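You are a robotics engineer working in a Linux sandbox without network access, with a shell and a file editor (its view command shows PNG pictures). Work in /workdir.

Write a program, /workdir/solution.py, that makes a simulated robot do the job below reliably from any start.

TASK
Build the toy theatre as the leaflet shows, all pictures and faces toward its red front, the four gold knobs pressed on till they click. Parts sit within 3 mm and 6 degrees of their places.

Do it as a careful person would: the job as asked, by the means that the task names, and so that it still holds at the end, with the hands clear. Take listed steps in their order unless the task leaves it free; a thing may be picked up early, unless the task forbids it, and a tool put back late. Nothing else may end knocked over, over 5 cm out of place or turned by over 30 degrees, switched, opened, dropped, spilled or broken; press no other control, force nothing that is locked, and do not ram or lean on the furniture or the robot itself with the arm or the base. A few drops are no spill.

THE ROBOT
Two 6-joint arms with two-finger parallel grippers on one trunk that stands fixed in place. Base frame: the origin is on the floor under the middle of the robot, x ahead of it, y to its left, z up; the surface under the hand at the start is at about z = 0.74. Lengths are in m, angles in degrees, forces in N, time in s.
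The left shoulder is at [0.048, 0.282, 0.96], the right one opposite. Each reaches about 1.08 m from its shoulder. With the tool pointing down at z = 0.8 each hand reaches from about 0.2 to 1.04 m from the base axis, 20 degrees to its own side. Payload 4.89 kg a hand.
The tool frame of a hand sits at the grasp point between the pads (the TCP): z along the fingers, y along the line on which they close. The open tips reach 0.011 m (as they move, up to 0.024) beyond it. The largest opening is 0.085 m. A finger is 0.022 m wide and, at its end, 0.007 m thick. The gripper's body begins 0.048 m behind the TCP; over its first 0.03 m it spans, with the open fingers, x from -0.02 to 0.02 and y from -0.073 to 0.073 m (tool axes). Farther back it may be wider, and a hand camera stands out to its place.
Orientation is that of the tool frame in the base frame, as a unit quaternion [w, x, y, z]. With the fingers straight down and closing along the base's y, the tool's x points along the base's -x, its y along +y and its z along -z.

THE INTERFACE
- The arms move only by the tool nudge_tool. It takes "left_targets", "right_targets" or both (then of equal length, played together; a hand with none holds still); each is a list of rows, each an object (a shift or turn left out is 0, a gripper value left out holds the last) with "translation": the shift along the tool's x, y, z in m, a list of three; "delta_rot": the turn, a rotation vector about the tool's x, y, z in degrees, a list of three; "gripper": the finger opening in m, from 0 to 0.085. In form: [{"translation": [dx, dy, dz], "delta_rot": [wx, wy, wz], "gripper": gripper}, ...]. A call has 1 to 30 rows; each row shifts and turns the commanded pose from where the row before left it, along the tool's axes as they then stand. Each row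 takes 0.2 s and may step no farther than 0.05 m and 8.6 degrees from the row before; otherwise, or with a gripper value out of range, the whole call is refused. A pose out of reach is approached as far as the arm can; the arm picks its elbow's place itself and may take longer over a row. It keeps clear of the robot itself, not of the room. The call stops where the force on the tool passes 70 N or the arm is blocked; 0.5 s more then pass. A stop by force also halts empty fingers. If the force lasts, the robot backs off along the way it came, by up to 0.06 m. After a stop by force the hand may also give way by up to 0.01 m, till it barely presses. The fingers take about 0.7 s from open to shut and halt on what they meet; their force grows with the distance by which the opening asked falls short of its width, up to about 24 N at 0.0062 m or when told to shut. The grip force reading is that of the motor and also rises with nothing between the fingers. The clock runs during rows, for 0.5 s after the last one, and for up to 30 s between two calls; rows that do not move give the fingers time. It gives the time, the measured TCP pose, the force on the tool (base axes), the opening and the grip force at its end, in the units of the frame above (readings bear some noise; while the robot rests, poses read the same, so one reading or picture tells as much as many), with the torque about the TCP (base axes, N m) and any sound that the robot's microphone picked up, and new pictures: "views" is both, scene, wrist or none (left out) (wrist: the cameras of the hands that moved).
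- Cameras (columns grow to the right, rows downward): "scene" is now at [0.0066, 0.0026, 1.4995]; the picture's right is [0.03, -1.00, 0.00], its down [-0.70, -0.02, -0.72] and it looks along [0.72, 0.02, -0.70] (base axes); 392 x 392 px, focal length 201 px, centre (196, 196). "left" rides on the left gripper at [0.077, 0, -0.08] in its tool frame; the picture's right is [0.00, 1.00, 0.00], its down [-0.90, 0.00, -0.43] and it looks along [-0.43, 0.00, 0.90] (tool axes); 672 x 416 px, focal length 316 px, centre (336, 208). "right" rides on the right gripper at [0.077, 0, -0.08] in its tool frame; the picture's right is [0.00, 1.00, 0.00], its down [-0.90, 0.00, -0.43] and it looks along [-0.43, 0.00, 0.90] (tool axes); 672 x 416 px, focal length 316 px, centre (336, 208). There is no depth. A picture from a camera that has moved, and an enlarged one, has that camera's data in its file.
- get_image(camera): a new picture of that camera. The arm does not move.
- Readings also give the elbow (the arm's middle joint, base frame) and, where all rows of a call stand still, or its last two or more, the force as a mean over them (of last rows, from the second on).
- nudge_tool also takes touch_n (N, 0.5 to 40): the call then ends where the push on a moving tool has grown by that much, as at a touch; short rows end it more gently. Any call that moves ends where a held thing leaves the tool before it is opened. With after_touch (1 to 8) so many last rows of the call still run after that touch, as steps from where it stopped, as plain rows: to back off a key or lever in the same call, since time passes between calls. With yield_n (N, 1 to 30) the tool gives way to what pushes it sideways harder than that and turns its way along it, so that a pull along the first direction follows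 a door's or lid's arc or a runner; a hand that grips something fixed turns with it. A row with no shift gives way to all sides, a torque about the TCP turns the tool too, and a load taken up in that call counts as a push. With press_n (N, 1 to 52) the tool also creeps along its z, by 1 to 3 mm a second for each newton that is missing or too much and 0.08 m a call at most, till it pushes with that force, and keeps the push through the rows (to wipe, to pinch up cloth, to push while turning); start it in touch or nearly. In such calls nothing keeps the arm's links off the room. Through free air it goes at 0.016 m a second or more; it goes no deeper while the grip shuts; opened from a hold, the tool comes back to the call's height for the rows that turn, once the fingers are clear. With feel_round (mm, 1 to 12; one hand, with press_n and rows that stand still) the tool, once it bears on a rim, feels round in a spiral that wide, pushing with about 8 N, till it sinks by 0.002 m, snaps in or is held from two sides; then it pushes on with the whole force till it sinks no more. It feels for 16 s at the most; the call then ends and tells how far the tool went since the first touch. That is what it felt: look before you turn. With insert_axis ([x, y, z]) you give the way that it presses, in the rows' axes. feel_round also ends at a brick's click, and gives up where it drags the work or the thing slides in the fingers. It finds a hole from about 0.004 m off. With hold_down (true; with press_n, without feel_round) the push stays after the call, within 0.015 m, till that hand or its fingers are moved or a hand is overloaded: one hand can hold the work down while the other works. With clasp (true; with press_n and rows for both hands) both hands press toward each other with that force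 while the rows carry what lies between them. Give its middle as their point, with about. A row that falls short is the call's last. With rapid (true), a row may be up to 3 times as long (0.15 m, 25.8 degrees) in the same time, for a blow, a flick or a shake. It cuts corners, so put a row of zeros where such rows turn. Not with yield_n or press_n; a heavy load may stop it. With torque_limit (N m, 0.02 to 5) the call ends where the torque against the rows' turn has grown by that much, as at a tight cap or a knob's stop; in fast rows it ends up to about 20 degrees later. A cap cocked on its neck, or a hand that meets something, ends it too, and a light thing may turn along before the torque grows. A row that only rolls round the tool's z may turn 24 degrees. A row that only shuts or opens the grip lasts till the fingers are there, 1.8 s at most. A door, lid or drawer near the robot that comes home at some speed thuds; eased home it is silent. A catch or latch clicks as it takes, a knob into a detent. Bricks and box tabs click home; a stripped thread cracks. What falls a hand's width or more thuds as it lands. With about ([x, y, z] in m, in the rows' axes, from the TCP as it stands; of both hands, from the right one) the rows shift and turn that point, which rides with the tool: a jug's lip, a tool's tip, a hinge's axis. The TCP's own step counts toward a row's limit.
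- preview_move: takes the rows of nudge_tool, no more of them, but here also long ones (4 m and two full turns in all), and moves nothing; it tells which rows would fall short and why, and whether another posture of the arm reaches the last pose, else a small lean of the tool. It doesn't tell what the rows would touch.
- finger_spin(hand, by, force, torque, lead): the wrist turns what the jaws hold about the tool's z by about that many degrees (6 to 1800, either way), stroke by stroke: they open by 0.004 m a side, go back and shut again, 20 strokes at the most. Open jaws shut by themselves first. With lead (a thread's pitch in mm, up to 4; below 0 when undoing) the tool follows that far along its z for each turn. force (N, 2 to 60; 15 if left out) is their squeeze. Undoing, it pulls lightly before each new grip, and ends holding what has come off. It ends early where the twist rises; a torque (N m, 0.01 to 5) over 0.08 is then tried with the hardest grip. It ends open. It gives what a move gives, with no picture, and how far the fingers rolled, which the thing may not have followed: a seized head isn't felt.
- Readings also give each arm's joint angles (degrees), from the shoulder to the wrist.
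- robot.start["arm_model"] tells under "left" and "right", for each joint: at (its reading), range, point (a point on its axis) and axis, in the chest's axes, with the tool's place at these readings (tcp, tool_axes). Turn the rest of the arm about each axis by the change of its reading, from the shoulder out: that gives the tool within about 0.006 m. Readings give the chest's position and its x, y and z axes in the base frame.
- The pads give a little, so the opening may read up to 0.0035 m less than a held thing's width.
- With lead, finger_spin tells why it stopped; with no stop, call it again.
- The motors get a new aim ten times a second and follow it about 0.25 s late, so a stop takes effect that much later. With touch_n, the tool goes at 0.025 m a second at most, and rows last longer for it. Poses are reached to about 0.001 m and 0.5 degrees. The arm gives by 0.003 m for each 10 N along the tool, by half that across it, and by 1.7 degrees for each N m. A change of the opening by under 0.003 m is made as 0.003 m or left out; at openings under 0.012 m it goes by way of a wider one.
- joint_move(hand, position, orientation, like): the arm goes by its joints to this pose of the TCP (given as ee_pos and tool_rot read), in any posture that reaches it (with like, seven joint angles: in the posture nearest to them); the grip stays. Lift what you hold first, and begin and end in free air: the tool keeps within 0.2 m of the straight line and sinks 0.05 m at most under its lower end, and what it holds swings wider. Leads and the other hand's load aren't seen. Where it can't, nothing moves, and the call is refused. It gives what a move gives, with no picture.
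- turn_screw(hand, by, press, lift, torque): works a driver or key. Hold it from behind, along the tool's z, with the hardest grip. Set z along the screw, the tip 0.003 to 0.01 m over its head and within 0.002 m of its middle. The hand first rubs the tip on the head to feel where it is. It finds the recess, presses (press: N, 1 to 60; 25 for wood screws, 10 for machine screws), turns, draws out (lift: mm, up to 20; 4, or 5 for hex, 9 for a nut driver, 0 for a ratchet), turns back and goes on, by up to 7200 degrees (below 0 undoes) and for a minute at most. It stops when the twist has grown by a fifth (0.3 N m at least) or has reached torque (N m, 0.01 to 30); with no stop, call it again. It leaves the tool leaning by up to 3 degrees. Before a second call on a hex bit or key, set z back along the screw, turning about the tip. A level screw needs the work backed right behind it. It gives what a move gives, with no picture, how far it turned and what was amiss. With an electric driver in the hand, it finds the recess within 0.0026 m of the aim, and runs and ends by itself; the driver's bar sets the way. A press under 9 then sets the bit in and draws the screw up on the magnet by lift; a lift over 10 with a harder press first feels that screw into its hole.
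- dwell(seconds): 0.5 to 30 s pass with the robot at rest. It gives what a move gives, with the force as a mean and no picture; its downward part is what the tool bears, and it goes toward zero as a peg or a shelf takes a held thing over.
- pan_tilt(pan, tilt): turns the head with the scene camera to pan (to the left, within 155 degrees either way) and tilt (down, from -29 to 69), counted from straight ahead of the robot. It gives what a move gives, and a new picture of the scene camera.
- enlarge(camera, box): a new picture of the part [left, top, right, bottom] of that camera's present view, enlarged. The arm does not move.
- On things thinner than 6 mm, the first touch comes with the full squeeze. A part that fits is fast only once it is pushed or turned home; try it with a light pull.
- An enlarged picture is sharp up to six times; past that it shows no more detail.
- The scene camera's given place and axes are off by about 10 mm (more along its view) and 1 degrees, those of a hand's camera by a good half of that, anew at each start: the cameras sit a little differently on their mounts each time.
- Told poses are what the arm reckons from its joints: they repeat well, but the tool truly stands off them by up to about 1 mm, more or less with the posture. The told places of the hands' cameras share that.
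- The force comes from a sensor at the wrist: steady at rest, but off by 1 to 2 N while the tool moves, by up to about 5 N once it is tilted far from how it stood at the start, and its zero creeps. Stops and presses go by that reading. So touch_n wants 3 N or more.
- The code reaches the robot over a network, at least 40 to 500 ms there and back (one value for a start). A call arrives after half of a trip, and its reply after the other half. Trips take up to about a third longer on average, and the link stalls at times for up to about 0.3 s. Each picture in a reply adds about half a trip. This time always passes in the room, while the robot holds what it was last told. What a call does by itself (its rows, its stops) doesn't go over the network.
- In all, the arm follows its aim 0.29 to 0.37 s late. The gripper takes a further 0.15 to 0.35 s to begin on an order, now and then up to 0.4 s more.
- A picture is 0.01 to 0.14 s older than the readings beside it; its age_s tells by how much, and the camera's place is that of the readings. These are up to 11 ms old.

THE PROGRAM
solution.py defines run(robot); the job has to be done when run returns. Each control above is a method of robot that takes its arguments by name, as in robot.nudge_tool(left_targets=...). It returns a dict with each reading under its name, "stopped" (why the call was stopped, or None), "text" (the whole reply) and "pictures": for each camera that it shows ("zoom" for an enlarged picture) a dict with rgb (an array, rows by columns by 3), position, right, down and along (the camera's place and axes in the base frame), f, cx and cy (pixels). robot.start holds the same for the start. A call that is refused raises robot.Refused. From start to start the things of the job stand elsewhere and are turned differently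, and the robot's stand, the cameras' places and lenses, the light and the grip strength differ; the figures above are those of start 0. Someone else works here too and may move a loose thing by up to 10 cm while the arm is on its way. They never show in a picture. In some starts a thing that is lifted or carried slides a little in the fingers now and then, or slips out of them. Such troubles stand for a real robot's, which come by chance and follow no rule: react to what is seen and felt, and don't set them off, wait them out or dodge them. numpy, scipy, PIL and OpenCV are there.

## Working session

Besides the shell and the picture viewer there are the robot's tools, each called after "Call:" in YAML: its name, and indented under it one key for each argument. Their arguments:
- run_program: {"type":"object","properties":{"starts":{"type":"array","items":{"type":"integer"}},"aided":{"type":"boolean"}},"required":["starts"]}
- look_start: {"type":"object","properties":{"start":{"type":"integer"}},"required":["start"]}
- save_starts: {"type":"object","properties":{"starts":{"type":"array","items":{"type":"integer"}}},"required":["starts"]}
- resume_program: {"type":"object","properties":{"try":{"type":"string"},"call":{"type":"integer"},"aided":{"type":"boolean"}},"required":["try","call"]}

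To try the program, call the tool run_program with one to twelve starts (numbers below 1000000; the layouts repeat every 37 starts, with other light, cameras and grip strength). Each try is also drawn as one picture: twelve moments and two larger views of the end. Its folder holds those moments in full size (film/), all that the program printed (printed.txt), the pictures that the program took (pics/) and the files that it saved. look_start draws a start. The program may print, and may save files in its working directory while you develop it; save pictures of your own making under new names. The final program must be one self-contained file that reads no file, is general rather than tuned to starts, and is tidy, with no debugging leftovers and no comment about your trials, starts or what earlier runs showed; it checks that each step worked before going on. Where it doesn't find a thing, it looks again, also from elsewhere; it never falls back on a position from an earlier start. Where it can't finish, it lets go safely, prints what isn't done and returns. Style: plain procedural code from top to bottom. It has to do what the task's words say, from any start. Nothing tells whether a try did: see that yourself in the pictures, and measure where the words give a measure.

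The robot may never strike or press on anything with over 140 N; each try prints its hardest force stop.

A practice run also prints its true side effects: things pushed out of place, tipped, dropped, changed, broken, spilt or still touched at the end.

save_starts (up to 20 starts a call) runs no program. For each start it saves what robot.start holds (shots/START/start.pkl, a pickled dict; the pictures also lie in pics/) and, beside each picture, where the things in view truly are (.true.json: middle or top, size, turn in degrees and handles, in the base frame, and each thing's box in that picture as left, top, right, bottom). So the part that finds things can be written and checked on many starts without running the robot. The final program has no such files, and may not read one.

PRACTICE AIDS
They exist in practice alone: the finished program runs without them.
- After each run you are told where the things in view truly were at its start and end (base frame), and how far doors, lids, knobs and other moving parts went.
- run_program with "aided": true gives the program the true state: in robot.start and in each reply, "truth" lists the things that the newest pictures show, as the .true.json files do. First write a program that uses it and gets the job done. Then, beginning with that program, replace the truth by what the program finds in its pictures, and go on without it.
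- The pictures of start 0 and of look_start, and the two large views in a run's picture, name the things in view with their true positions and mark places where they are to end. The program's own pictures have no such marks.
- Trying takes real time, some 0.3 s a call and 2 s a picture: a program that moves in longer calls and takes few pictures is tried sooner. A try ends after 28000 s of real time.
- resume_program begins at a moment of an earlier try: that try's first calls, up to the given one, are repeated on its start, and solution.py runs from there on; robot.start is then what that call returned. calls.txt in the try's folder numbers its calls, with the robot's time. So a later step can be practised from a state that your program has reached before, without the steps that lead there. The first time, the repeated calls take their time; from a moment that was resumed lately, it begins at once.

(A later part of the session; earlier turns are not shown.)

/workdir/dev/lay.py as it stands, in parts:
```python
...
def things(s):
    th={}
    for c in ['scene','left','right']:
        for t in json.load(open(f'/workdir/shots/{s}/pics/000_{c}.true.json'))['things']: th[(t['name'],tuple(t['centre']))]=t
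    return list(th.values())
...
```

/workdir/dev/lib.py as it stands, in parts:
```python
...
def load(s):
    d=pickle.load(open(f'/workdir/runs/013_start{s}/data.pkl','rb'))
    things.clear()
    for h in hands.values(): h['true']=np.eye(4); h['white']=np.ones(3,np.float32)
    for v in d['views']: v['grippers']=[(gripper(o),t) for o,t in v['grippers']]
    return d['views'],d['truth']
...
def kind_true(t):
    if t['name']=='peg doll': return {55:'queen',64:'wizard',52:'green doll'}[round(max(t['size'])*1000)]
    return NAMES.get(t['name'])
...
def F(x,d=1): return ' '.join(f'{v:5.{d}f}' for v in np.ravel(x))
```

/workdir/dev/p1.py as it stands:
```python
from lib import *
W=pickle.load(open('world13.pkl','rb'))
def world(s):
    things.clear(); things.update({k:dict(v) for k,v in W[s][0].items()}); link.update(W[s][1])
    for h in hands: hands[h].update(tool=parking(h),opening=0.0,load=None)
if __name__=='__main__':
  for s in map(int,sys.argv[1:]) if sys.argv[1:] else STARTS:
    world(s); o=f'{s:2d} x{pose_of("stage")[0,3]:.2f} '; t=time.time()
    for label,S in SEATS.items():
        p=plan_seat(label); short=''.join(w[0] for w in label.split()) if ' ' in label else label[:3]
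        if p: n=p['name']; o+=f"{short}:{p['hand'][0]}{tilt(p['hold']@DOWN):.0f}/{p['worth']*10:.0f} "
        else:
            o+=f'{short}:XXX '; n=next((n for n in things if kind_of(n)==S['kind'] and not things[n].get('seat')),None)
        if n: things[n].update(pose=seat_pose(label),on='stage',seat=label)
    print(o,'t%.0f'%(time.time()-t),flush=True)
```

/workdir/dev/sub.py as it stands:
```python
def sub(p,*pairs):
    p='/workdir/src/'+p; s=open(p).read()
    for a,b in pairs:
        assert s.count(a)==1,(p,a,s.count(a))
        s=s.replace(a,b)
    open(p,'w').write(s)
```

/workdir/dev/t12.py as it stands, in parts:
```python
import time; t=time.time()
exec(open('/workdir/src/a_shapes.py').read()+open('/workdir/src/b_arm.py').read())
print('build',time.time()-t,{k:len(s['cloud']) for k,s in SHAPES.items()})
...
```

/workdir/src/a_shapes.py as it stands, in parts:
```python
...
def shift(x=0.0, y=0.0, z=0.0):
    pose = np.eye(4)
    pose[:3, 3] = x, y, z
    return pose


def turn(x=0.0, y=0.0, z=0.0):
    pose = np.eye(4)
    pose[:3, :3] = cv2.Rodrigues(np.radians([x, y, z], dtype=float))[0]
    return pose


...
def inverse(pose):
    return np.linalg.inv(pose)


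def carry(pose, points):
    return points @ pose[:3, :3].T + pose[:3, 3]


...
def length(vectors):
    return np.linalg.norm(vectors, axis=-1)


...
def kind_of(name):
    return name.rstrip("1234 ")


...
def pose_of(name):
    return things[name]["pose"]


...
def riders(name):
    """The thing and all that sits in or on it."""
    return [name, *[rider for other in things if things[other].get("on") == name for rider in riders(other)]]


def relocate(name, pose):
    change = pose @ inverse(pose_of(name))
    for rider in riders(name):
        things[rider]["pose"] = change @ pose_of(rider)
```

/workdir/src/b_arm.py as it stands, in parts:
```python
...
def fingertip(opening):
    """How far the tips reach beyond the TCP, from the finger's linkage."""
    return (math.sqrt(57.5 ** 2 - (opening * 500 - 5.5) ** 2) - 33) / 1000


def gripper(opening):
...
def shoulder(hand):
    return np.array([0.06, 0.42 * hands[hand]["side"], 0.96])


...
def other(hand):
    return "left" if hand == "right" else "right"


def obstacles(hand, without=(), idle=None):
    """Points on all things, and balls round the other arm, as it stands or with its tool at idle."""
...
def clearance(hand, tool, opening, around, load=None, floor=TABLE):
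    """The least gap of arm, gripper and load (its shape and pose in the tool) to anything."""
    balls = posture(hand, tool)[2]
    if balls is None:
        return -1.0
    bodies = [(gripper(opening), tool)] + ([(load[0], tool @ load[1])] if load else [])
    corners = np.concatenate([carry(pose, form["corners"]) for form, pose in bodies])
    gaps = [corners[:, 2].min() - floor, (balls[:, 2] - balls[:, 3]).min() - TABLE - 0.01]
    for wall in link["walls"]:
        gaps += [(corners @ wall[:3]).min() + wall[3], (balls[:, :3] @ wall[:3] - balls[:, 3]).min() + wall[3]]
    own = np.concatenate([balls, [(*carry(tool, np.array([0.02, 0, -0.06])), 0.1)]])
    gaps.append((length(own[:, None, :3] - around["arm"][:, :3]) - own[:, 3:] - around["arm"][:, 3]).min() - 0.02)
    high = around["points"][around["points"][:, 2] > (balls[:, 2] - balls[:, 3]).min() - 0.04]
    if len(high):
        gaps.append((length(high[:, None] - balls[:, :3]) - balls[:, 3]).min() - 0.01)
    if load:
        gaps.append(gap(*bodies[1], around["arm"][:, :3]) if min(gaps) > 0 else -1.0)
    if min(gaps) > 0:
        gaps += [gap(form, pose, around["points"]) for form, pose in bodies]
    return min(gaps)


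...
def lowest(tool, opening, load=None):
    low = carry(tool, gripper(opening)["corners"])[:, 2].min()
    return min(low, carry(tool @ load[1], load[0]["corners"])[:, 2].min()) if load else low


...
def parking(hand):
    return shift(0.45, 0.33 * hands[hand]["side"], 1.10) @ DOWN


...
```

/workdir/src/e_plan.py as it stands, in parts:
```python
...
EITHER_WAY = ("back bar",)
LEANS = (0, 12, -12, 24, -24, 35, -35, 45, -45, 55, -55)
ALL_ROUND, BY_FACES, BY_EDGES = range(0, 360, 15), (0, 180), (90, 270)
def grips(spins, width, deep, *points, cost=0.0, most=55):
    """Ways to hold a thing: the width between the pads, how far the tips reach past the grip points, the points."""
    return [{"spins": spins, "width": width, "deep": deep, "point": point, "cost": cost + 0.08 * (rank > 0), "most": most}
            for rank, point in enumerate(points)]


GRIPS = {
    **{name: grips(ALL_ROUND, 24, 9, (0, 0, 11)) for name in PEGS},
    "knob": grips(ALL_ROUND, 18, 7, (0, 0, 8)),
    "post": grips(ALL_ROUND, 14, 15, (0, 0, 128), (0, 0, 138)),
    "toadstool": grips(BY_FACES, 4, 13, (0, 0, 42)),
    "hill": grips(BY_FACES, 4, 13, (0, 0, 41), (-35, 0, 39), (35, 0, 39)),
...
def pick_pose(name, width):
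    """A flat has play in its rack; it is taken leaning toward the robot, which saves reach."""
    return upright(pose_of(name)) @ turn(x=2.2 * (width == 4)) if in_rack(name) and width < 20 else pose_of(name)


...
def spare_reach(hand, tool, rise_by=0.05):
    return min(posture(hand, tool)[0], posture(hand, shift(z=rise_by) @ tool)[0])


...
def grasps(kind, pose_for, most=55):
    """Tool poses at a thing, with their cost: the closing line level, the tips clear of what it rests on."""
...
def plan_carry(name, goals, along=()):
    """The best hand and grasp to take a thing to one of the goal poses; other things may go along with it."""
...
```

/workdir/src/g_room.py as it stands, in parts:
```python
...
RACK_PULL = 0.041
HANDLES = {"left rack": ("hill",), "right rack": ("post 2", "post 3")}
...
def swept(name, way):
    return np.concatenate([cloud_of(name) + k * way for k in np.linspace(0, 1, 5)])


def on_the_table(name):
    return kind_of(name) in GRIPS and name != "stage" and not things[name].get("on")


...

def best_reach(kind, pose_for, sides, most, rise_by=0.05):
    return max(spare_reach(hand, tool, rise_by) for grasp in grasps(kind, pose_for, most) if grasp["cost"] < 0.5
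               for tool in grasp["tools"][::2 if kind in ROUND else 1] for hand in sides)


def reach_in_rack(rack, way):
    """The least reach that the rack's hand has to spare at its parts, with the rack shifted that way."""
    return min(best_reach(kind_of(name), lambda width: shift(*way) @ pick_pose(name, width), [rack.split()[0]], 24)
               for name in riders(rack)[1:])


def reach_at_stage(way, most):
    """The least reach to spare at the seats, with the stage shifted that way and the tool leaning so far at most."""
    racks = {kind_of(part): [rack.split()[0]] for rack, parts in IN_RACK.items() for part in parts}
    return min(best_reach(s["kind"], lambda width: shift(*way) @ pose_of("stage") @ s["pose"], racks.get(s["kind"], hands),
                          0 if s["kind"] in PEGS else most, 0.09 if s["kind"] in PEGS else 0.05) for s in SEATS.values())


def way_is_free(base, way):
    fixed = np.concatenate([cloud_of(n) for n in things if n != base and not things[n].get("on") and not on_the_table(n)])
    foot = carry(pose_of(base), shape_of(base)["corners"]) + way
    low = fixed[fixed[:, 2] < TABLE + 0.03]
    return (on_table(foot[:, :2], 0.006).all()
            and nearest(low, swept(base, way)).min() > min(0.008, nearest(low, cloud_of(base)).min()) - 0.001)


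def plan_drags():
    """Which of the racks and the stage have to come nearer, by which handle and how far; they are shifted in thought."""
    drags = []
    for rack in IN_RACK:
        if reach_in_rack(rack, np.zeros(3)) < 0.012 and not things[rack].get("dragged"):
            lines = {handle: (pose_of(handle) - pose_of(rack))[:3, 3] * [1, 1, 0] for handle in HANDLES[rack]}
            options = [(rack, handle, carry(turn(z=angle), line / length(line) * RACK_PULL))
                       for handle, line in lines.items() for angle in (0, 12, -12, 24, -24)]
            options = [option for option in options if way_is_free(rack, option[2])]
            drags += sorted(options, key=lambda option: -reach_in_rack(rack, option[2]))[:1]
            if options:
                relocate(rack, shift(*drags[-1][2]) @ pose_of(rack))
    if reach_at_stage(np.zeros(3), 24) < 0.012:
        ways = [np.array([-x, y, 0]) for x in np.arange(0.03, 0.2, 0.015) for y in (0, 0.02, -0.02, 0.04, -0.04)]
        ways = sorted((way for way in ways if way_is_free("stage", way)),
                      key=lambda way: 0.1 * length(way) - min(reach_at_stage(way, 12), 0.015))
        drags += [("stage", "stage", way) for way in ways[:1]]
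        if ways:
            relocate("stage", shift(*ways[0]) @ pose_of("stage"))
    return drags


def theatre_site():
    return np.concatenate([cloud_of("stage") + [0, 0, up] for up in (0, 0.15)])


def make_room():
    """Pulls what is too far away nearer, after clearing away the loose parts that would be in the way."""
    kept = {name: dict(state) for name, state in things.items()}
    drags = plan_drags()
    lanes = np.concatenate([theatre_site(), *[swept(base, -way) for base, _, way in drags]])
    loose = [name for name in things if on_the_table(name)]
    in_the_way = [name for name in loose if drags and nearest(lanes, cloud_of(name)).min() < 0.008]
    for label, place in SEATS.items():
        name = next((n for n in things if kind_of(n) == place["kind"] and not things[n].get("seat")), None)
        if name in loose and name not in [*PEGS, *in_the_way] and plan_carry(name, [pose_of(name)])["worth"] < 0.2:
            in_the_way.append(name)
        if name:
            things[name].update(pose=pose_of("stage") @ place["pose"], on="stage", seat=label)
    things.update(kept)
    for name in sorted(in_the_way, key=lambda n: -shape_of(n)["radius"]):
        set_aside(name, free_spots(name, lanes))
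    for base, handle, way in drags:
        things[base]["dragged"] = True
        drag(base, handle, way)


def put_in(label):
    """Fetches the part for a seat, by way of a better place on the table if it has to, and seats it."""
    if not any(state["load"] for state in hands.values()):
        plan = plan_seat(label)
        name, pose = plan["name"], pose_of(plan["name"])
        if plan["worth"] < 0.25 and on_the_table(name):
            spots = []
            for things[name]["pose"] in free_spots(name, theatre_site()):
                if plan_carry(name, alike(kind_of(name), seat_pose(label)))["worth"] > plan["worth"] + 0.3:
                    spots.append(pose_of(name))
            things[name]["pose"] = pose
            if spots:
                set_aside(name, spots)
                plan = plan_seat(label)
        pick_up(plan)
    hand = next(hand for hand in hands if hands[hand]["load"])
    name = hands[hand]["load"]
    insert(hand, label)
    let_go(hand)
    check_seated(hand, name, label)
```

```bash
cd /workdir/dev; cat > p3.py <<'E'
from p1 import *
for s,name in ((7,'wizard'),(12,'queen'),(16,'wizard')):
  for pull in (0,0.041):
    world(s); relocate('right rack',shift(-pull)@pose_of('right rack')); o=f'{s} {F(pose_of(name)[:2,3],2)} pull {pull}: '
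    for z,w,deep in ((11,24,9),(24,21,9),(41,19,8)):
        res=[]
        for hand in hands:
          around=obstacles(hand,[name],parking(other(hand)))
          for lean in range(12,80,4):
            for spin in range(0,360,10):
                tool=pose_of(name)@mm(0,0,z)@turn(z=spin)@turn(y=lean)@DOWN@shift(z=deep/1000-fingertip(w/1000))
                for tool in (tool,tool@turn(z=180)):
                    tool=shift(z=max(0,TABLE+.002-lowest(tool,w/1000)))@tool
                    sp=spare_reach(hand,tool,0.05)
                    if sp>0.004:
                        near={**around,'points':around['points'][around['points'][:,2]>lowest(tool,.04)-.001]}
                        res.append((round(1000*clearance(hand,tool,.04,near,floor=TABLE-.02)),hand[0],lean,round(sp*1000)))
        o+=f' z{z} {sorted(res)[::-1][:2]}'
    print(o,flush=True)
E
python3 p3.py; cat > r3.py <<'E'
from lib import *
import json
for s in range(20):
    T={}
    for f in glob.glob(f'../shots/{s}/pics/*.true.json'):
        d=json.load(open(f)); d=d if isinstance(d,list) else d.get('things',d)
        for t in d: T[kind_true(t)]=t
    print(s,[(k[:3],T[k]['centre'][:2]) for k in PEGS if k in T and min(length(np.array(T[k]['centre'][:2])-shoulder(h)[:2]) for h in hands)>.92],end='; ')
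E
python3 r3.py
```

```text
7  1.08 -0.25 pull 0:  z11 [(-10, 'r', 60, 22), (-16, 'r', 56, 22)] z24 [(-10, 'r', 60, 23), (-16, 'r', 56, 22)] z41 [(-10, 'r', 60, 23), (-13, 'r', 60, 22)]
7  1.08 -0.25 pull 0.041:  z11 [(-11, 'r', 28, 5), (-11, 'r', 28, 5)] z24 [(-5, 'r', 28, 4), (-5, 'r', 28, 4)] z41 [(0, 'r', 32, 11), (0, 'r', 32, 11)]
12  1.05 -0.28 pull 0:  z11 [(-7, 'r', 40, 14), (-7, 'r', 40, 14)] z24 [(-2, 'r', 20, 5), (-2, 'r', 20, 5)] z41 [(13, 'r', 20, 5), (10, 'r', 24, 6)]
12  1.05 -0.28 pull 0.041:  z11 [(11, 'r', 20, 6), (7, 'r', 20, 7)] z24 [(19, 'r', 20, 5), (15, 'r', 20, 7)] z41 [(29, 'r', 20, 5), (27, 'r', 24, 6)]
16  1.03 -0.44 pull 0:  z11 [(21, 'r', 16, 6), (13, 'r', 20, 27)] z24 [(21, 'r', 16, 5), (16, 'r', 20, 17)] z41 [(20, 'r', 20, 16), (19, 'r', 20, 5)]
16  1.03 -0.44 pull 0.041:  z11 [(7, 'r', 20, 33), (7, 'r', 16, 13)] z24 [(15, 'r', 16, 5), (12, 'r', 16, 12)] z41 [(22, 'r', 20, 5), (21, 'r', 20, 16)]
0 []; 1 []; 2 []; 3 []; 4 []; 5 []; 6 []; 7 []; 8 [('gre', [0.954, -0.081])]; 9 []; 10 [('wiz', [0.937, -0.091])]; 11 []; 12 [('que', [1.051, -0.287])]; 13 []; 14 [('que', [0.96, -0.089])]; 15 []; 16 [('wiz', [1.029, -0.444])]; 17 []; 18 []; 19 []; 
```

```bash
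cd /workdir/dev; cat > p3.py <<'E'
from p1 import *
for s,name in ((7,'wizard'),):
  for pull,ang in ((0.041,0),(0.041,45),(0.041,90),(0.041,-45),(0.08,0),(0.08,45)):
    world(s); relocate('right rack',shift(*carry(turn(z=ang),np.array([-pull,0,0])))@pose_of('right rack')); o=f'{s} pull {pull} {ang}: '
    for z,w,deep in ((41,19,6),(52,11,3)):
        res=[]
        for hand in ['right']:
          around=obstacles(hand,[name],parking(other(hand)))
          for lean in range(20,70,3):
            for spin in range(0,360,10):
                tool=pose_of(name)@mm(0,0,z)@turn(z=spin)@turn(y=lean)@DOWN@shift(z=deep/1000-fingertip(w/1000))
                for tool in (tool,tool@turn(z=180)):
                    sp=spare_reach(hand,tool,0.03)
                    if sp>0.004:
                        near={**around,'points':around['points'][around['points'][:,2]>lowest(tool,.03)-.001]}
                        res.append((round(1000*clearance(hand,tool,.03,near,floor=TABLE-.02)),round(1000*gap(gripper(.03),tool,near['points'])),lean,spin,round(sp*1000)))
        o+=f' z{z} {sorted(res)[::-1][:2]}'
    print(o,flush=True)
E
python3 p3.py
```

```text
7 pull 0.041 0:  z41 [(4, 30, 29, 200, 9), (4, 10, 29, 200, 9)] z52 [(25, 30, 32, 220, 5), (25, 27, 32, 220, 5)]
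7 pull 0.041 45:  z41 [(-1, 30, 38, 230, 5), (-1, 30, 38, 230, 5)] z52 [(12, 30, 32, 220, 5), (12, 28, 29, 210, 5)]
7 pull 0.041 90:  z41 [(-11, 4, 29, 180, 8), (-13, -14, 29, 190, 10)] z52 [(3, 7, 29, 210, 5), (1, 4, 29, 180, 9)]
7 pull 0.041 -45:  z41 [(2, 30, 38, 230, 5), (2, 30, 38, 230, 5)] z52 [(24, 30, 32, 220, 5), (24, 29, 32, 220, 5)]
7 pull 0.08 0:  z41 [(16, 30, 29, 200, 9), (16, 26, 29, 200, 9)] z52 [(30, 30, 32, 220, 5), (30, 30, 32, 220, 5)]
7 pull 0.08 45:  z41 [(2, 30, 38, 230, 5), (2, 30, 38, 230, 5)] z52 [(21, 30, 32, 220, 5), (21, 30, 32, 220, 5)]
```

```bash
cd /workdir/dev; python3 - <<'E'
from sub import sub
sub('b_arm.py',('balls[:, 3]).min() - 0.01)\n    if load:','balls[:, 3]).min())\n    if load:'))
sub('e_plan.py',('LEANS = (0, 12, -12, 24, -24, 35, -35, 45, -45, 55, -55)','LEANS = (0, 12, -12, 18, -18, 24, -24, 30, -30, 36, -36, 45, -45, 55, -55)'),
('grips(ALL_ROUND, 24, 9, (0, 0, 11)) for name','grips(ALL_ROUND, 24, 9, (0, 0, 11)) + grips(ALL_ROUND, 20.5, 6, (0, 0, 41), cost=0.5) for name'))
s=open('../src/g_room.py').read()
a=s.index('def plan_drags'); b=s.index('def theatre_site')
s=s[:a]+'''def rack_comfort(rack, way):
    """How well the rack's parts, and dolls far behind it, can be taken with the rack shifted that way."""
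    pose = pose_of(rack)
    relocate(rack, shift(*way) @ pose)
    reach = min(best_reach(kind_of(name), lambda width: pick_pose(name, width), [rack.split()[0]], 24)
                for name in riders(rack)[1:])
    dolls = [plan_carry(name, [pose_of(name)])["worth"] for name in PEGS if name in things
             and 0.95 < length(pose_of(name)[:2, 3] - shoulder(rack.split()[0])[:2]) and length((pose_of(name) - pose)[:2, 3]) < 0.3
             and pose_of(name)[0, 3] > pose[0, 3]]
    relocate(rack, pose)
    return min(reach / 0.012, 1) + 0.1 * min(reach / 0.04, 1) + sum(min(worth, 0.2) for worth in dolls)


def plan_drags():
    """Which of the racks and the stage have to come nearer, by which handle and how far; they are shifted in thought."""
    drags = []
    for rack in [rack for rack in IN_RACK if not things[rack].get("dragged")]:
        lines = {handle: (pose_of(handle) - pose_of(rack))[:3, 3] * [1, 1, 0] for handle in HANDLES[rack]}
        options = [(rack, handle, carry(turn(z=angle), line / length(line) * RACK_PULL))
                   for handle, line in lines.items() for angle in (0, 12, -12, 24, -24)]
        options = [(rack, None, np.zeros(3)), *[option for option in options if way_is_free(rack, option[2])]]
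        best = max(options, key=lambda option: rack_comfort(rack, option[2]) + 0.2 * (option[1] is None))
        if best[1]:
            drags.append(best)
            relocate(rack, shift(*best[2]) @ pose_of(rack))
    for _ in range(2):
        if reach_at_stage(np.zeros(3), 24) < 0.012:
            ways = [np.array([-x, y, 0]) for x in np.arange(0, 0.2, 0.015) for y in np.arange(-0.08, 0.081, 0.02)]
            way = min((way for way in ways if way_is_free("stage", way)), default=np.zeros(3),
                      key=lambda way: 0.1 * length(way) - min(reach_at_stage(way, 12), 0.015))
            if length(way) > 0.005:
                drags.append(("stage", "stage", way))
                relocate("stage", shift(*way) @ pose_of("stage"))
    return [(*drag, swept(drag[0], -drag[2] - sum(later[2] for later in drags[k + 1:] if later[0] == drag[0])))
            for k, drag in enumerate(drags)]


'''+s[b:]
a=s.index('def reach_in_rack'); b=s.index('def reach_at_stage')
s=s[:a]+s[b:]
s=s.replace('''    return [(*drag, swept(drag[0], -drag[2] - sum(later[2] for later in drags[k + 1:] if later[0] == drag[0])))
            for k, drag in enumerate(drags)]
''','''    return drags
''').replace('''            drags.append(best)
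''','''            drags.append((*best, swept(rack, best[2])))
''').replace('drags.append(("stage", "stage", way))','drags.append(("stage", "stage", way, swept("stage", way)))')
s=s.replace('*[swept(base, -way) for base, _, way in drags]]','*[lane for *_, lane in drags]]').replace('for base, handle, way in drags:','for base, handle, way, _ in drags:')
s=s.replace('''        if plan["worth"] < 0.25 and on_the_table(name):''','''        if on_the_table(name) and (plan["worth"] < 0.25 or plan["width"] != GRIPS[kind_of(name)][0]["width"]):''')
s=s.replace('> plan["worth"] + 0.3:','> plan["worth"] + 0.25:')
open('../src/g_room.py','w').write(s)
E
(python3 p2.py 2 3 7  > /tmp/a.txt 2>&1 &  python3 p2.py 16 12 18 > /tmp/b.txt 2>&1; wait); cat /tmp/a.txt /tmp/b.txt
```

```text
 2 x0.89 [aside gable r/9  0.83 -0.44] [aside wizard r/10  0.80 -0.22] [aside knob 3 l/10  0.67  0.41] [drag left rack   -41     5 l/10] [drag right rack   -41    -2 r/10] [drag stage  -135   -40 l/10] t19 gd:r0/9 wiz:r0/10 que:r12/9 hil:l12/7 toa:l12/9 at:l0/10 fir:l0/10 lc:r12/9 rc:XXX bac:l0/10 blp:r0/6 brp:r0/6 flp:r0/7 frp:r24/5 bb:r0/10 gab:r12/9 blk:l0/7 brk:l0/7 flk:l18/6 frk:l24/6 t57
 3 x0.84 [aside gable l/10  0.64  0.19] [aside knob 3 l/6  0.70  0.17] [drag stage   -60   -40 r/10] t17 gd:r12/10 wiz:r12/9 que:r12/6 hil:l12/7 toa:l12/9 at:l0/10 fir:l12/9 lc:r12/9 rc:r0/10 bac:l0/8 blp:r12/6 brp:r0/6 flp:r18/6 frp:r0/7 bb:r0/10 gab:l0/10 blk:r12/7 brk:l0/8 flk:l18/7 frk:l0/8 t56
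 7 x0.89 [aside gable r/10  0.67 -0.28] [aside back bar r/9  0.77 -0.41] [aside knob 1 l/6  0.67  0.20] [aside knob 4 l/10  0.67  0.31] [aside knob 2 l/6  0.67  0.37] [drag left rack   -41     2 l/10] [drag right rack   -17    37 r/10] [drag stage  -135   -40 l/10] t25 gd:r12/10 [aside wizard r/-1  0.92 -0.41] wiz:r12/10 que:r12/9 hil:l12/7 toa:l12/9 at:l0/10 fir:l0/10 lc:r0/10 rc:XXX bac:l0/8 blp:r0/6 brp:r0/6 flp:r0/7 frp:r24/5 bb:r12/9 gab:r18/9 blk:r0/7 brk:l0/7 flk:r0/7 frk:l0/7 t71
16 x0.88 [aside gable r/10  0.68 -0.32] [aside green doll r/10  0.77  0.10] [aside knob 1 l/6  0.67  0.17] [aside knob 3 l/10  0.73  0.14] [drag left rack   -40     9 l/10] [drag right rack   -38   -14 r/9] [drag stage  -105   -40 r/10] t19 gd:r0/10 wiz:r18/4 que:l12/10 hil:l0/5 toa:l12/4 at:l18/9 fir:l0/10 lc:r0/7 rc:r12/7 bac:l0/8 blp:r0/6 brp:r12/6 flp:r0/7 frp:r0/7 bb:r0/10 gab:r0/10 blk:l0/8 brk:r18/7 flk:l0/8 frk:r12/7 t62
12 x0.85 [aside gable l/10  0.64  0.14] [aside wizard r/10  0.73 -0.25] [aside knob 1 l/6  0.65  0.49] [drag stage  -105   -20 l/10] t21 gd:r0/10 wiz:r0/10 [aside queen r/-4  0.92 -0.43] que:r12/9 hil:l12/7 toa:l12/9 at:l0/10 fir:l0/10 lc:r0/10 rc:r12/9 bac:l0/10 blp:r18/6 brp:r0/6 flp:r12/7 frp:r0/7 bb:r0/10 gab:l0/10 blk:l12/7 brk:r0/7 flk:l0/7 frk:l0/7 t60
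18 x0.89 [aside gable r/2  0.77 -0.40] [aside knob 2 l/10  0.70  0.16] [drag left rack   -41    -2 l/10] [drag stage  -105   -80 l/10] t13 [aside green doll l/5  0.74  0.11] gd:l0/10 wiz:r0/6 que:r12/4 hil:l12/7 toa:l12/9 at:l0/10 fir:l12/9 lc:r12/9 rc:r18/9 bac:l12/8 blp:r12/6 brp:r0/6 flp:r18/6 frp:r0/7 bb:r0/10 gab:r0/10 blk:r12/7 brk:l0/8 flk:r18/7 frk:l0/8 t67
```

```bash
cd /workdir/dev; python3 - <<'E'
s=open('../src/g_room.py').read()
a=s.index('def best_reach'); b=s.index('def way_is_free')
s=s[:a]+'''def best_reach(kind, poses, sides, most, rise_by=0.05):
    """The most reach to spare that one grasp with so much lean leaves at all these poses of a part."""
    return max(min(spare_reach(hand, pose @ inverse(poses[0]) @ tool, rise_by) for pose in poses)
               for grasp in grasps(kind, lambda width: poses[0], most) if grasp["cost"] < 0.5
               for tool in grasp["tools"][::3 if kind in ROUND else 1] for hand in sides)


def reach_at_stage(way, most):
    """The least reach to spare at the seats, with the stage shifted that way and the tool leaning so far at most."""
    spares = []
    for kind, pose in ((s["kind"], shift(*way) @ pose_of("stage") @ s["pose"]) for s in SEATS.values()):
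        if kind in PEGS:
            spares.append(best_reach(kind, [pose], hands, 0, 0.09))
        elif kind in ("post", "knob", "gable", "back bar"):
            spares.append(best_reach(kind, [pose], ["right"] if kind == "post" else hands, most))
        else:
            sources = [pick_pose(name, 4) for name in things if kind_of(name) == kind]
            spares += [best_reach(kind, [pose, source], hands, most)
                       + max(0, 0.016 - best_reach(kind, [source], hands, 0)) for source in sources]
    return min(spares)


'''+s[b:]
s=s.replace('''best_reach(kind_of(name), lambda width: pick_pose(name, width), [rack.split()[0]], 24)
                for name in riders(rack)[1:])''','''best_reach(kind_of(name), [pick_pose(name, GRIPS[kind_of(name)][0]["width"])], hands, 12)
                for name in riders(rack)[1:])''')
s=s.replace('''            spares += [best_reach(kind, [pose, source], hands, most)
                       + max(0, 0.016 - best_reach(kind, [source], hands, 0)) for source in sources]
''','''            spares += [best_reach(kind, [pose, source], hands, most) for source in sources]
''')
s=s.replace('''    return max(min(spare_reach(hand, pose @ inverse(poses[0]) @ tool, rise_by) for pose in poses)
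''','''    return max(min(spare_reach(hand, pose @ inverse(poses[0]) @ tool, rise_by) + 0.007 * k for k, pose in enumerate(poses))
''').replace("leaves at all these poses of a part.","leaves at a part's seat and, with less margin, its source.")
open('../src/g_room.py','w').write(s)
E
(python3 p2.py 2 7 3 > /tmp/a.txt 2>&1 &  python3 p2.py 16 18 13 > /tmp/b.txt 2>&1; wait); cat /tmp/a.txt /tmp/b.txt
```

```text
 2 x0.89 [aside gable r/9  0.83 -0.44] [aside back bar r/9  0.71 -0.37] [aside wizard r/10  0.67  0.20] [aside green doll r/9  0.91 -0.44] [aside knob 3 l/10  0.67  0.41] [drag left rack   -41     5 l/10] [drag right rack   -41    -2 r/10] [drag stage  -135   -80 l/10] [drag stage   -15   -40 l/10] t19 gd:r12/9 wiz:l0/10 que:r12/9 hil:l12/7 toa:l12/9 at:l0/10 fir:l12/9 lc:r12/9 rc:r12/7 bac:l0/10 blp:r0/6 brp:r0/6 flp:r0/7 frp:r12/7 bb:r0/10 gab:r12/9 blk:r0/7 brk:l0/7 flk:r0/7 frk:l0/7 t57
 7 x0.89 [aside gable r/10  0.67 -0.28] [aside back bar r/9  0.77 -0.41] [aside knob 1 l/6  0.67  0.20] [aside knob 4 l/10  0.67  0.31] [aside knob 2 l/6  0.67  0.37] [drag left rack   -41     2 l/10] [drag right rack   -17    37 r/10] [drag stage  -135   -40 l/10] t25 gd:r12/10 [aside wizard r/-1  0.92 -0.41] wiz:r12/10 que:r12/9 hil:l12/7 toa:l12/9 at:l0/10 fir:l0/10 lc:r0/10 rc:XXX bac:l0/8 blp:r0/6 brp:r0/6 flp:r0/7 frp:r24/5 bb:r12/9 gab:r18/9 blk:r0/7 brk:l0/7 flk:r0/7 frk:l0/7 t72
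 3 x0.84 [aside gable l/10  0.65  0.23] [aside knob 3 l/6  0.71  0.17] [drag stage   -75   -20 r/10] t16 gd:r12/10 wiz:r12/9 que:r12/7 hil:l12/7 toa:l12/9 at:l0/10 fir:l12/9 lc:r12/9 rc:r0/10 bac:l0/8 blp:r12/6 brp:r0/6 flp:r18/6 frp:r0/7 bb:r0/10 gab:l0/10 blk:r12/7 brk:l0/8 flk:l12/7 frk:l0/8 t53
16 x0.88 [aside gable r/10  0.68 -0.32] [aside green doll r/10  0.77  0.10] [aside knob 1 l/6  0.67  0.17] [aside knob 3 l/10  0.73  0.14] [drag left rack   -40     9 l/10] [drag right rack   -38   -14 r/9] [drag stage  -105   -40 r/10] t18 gd:r0/10 wiz:r18/4 que:l12/10 hil:l0/5 toa:l12/4 at:l18/9 fir:l0/10 lc:r0/7 rc:r12/7 bac:l0/8 blp:r0/6 brp:r12/6 flp:r0/7 frp:r0/7 bb:r0/10 gab:r0/10 blk:l0/8 brk:r18/7 flk:l0/8 frk:r12/7 t59
18 x0.89 [aside gable r/2  0.77 -0.40] [aside knob 2 l/10  0.70  0.16] [drag left rack   -41    -2 l/10] [drag stage  -105   -80 l/10] t13 [aside green doll l/5  0.74  0.11] gd:l0/10 wiz:r0/6 que:r12/4 hil:l12/7 toa:l12/9 at:l0/10 fir:l12/9 lc:r12/9 rc:r18/9 bac:l12/8 blp:r12/6 brp:r0/6 flp:r18/6 frp:r0/7 bb:r0/10 gab:r0/10 blk:r12/7 brk:l0/8 flk:r18/7 frk:l0/8 t67
13 x0.79 t3 gd:r12/10 wiz:r0/10 que:r12/10 hil:l0/6 toa:r0/8 at:l12/9 fir:l0/10 lc:r0/10 rc:r12/9 bac:l0/10 blp:r0/6 brp:r24/5 flp:r0/7 frp:r12/7 bb:r0/10 gab:r0/10 blk:l0/8 brk:l18/7 flk:l0/7 frk:r12/7 t48
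```

```bash
cd /workdir; ls; wc -l src/*; ls runs | tail -20
```

```text
build.py
dev
pics
runs
shots
solution.py
src
start0
  211 src/a_shapes.py
  294 src/b_arm.py
  395 src/c_vision.py
  121 src/d_survey.py
  149 src/e_plan.py
  308 src/f_skills.py
  189 src/g_room.py
   64 src/y_main.py
   79 src/z_debug.py
 1810 total
012_start16
012_start2
012_start6
013_start0
013_start1
013_start12
013_start13
013_start14
013_start16
013_start18
013_start2
013_start3
013_start6
013_start7
013_start9
014_start0
014_start1
014_start13
014_start9
015_start13
```

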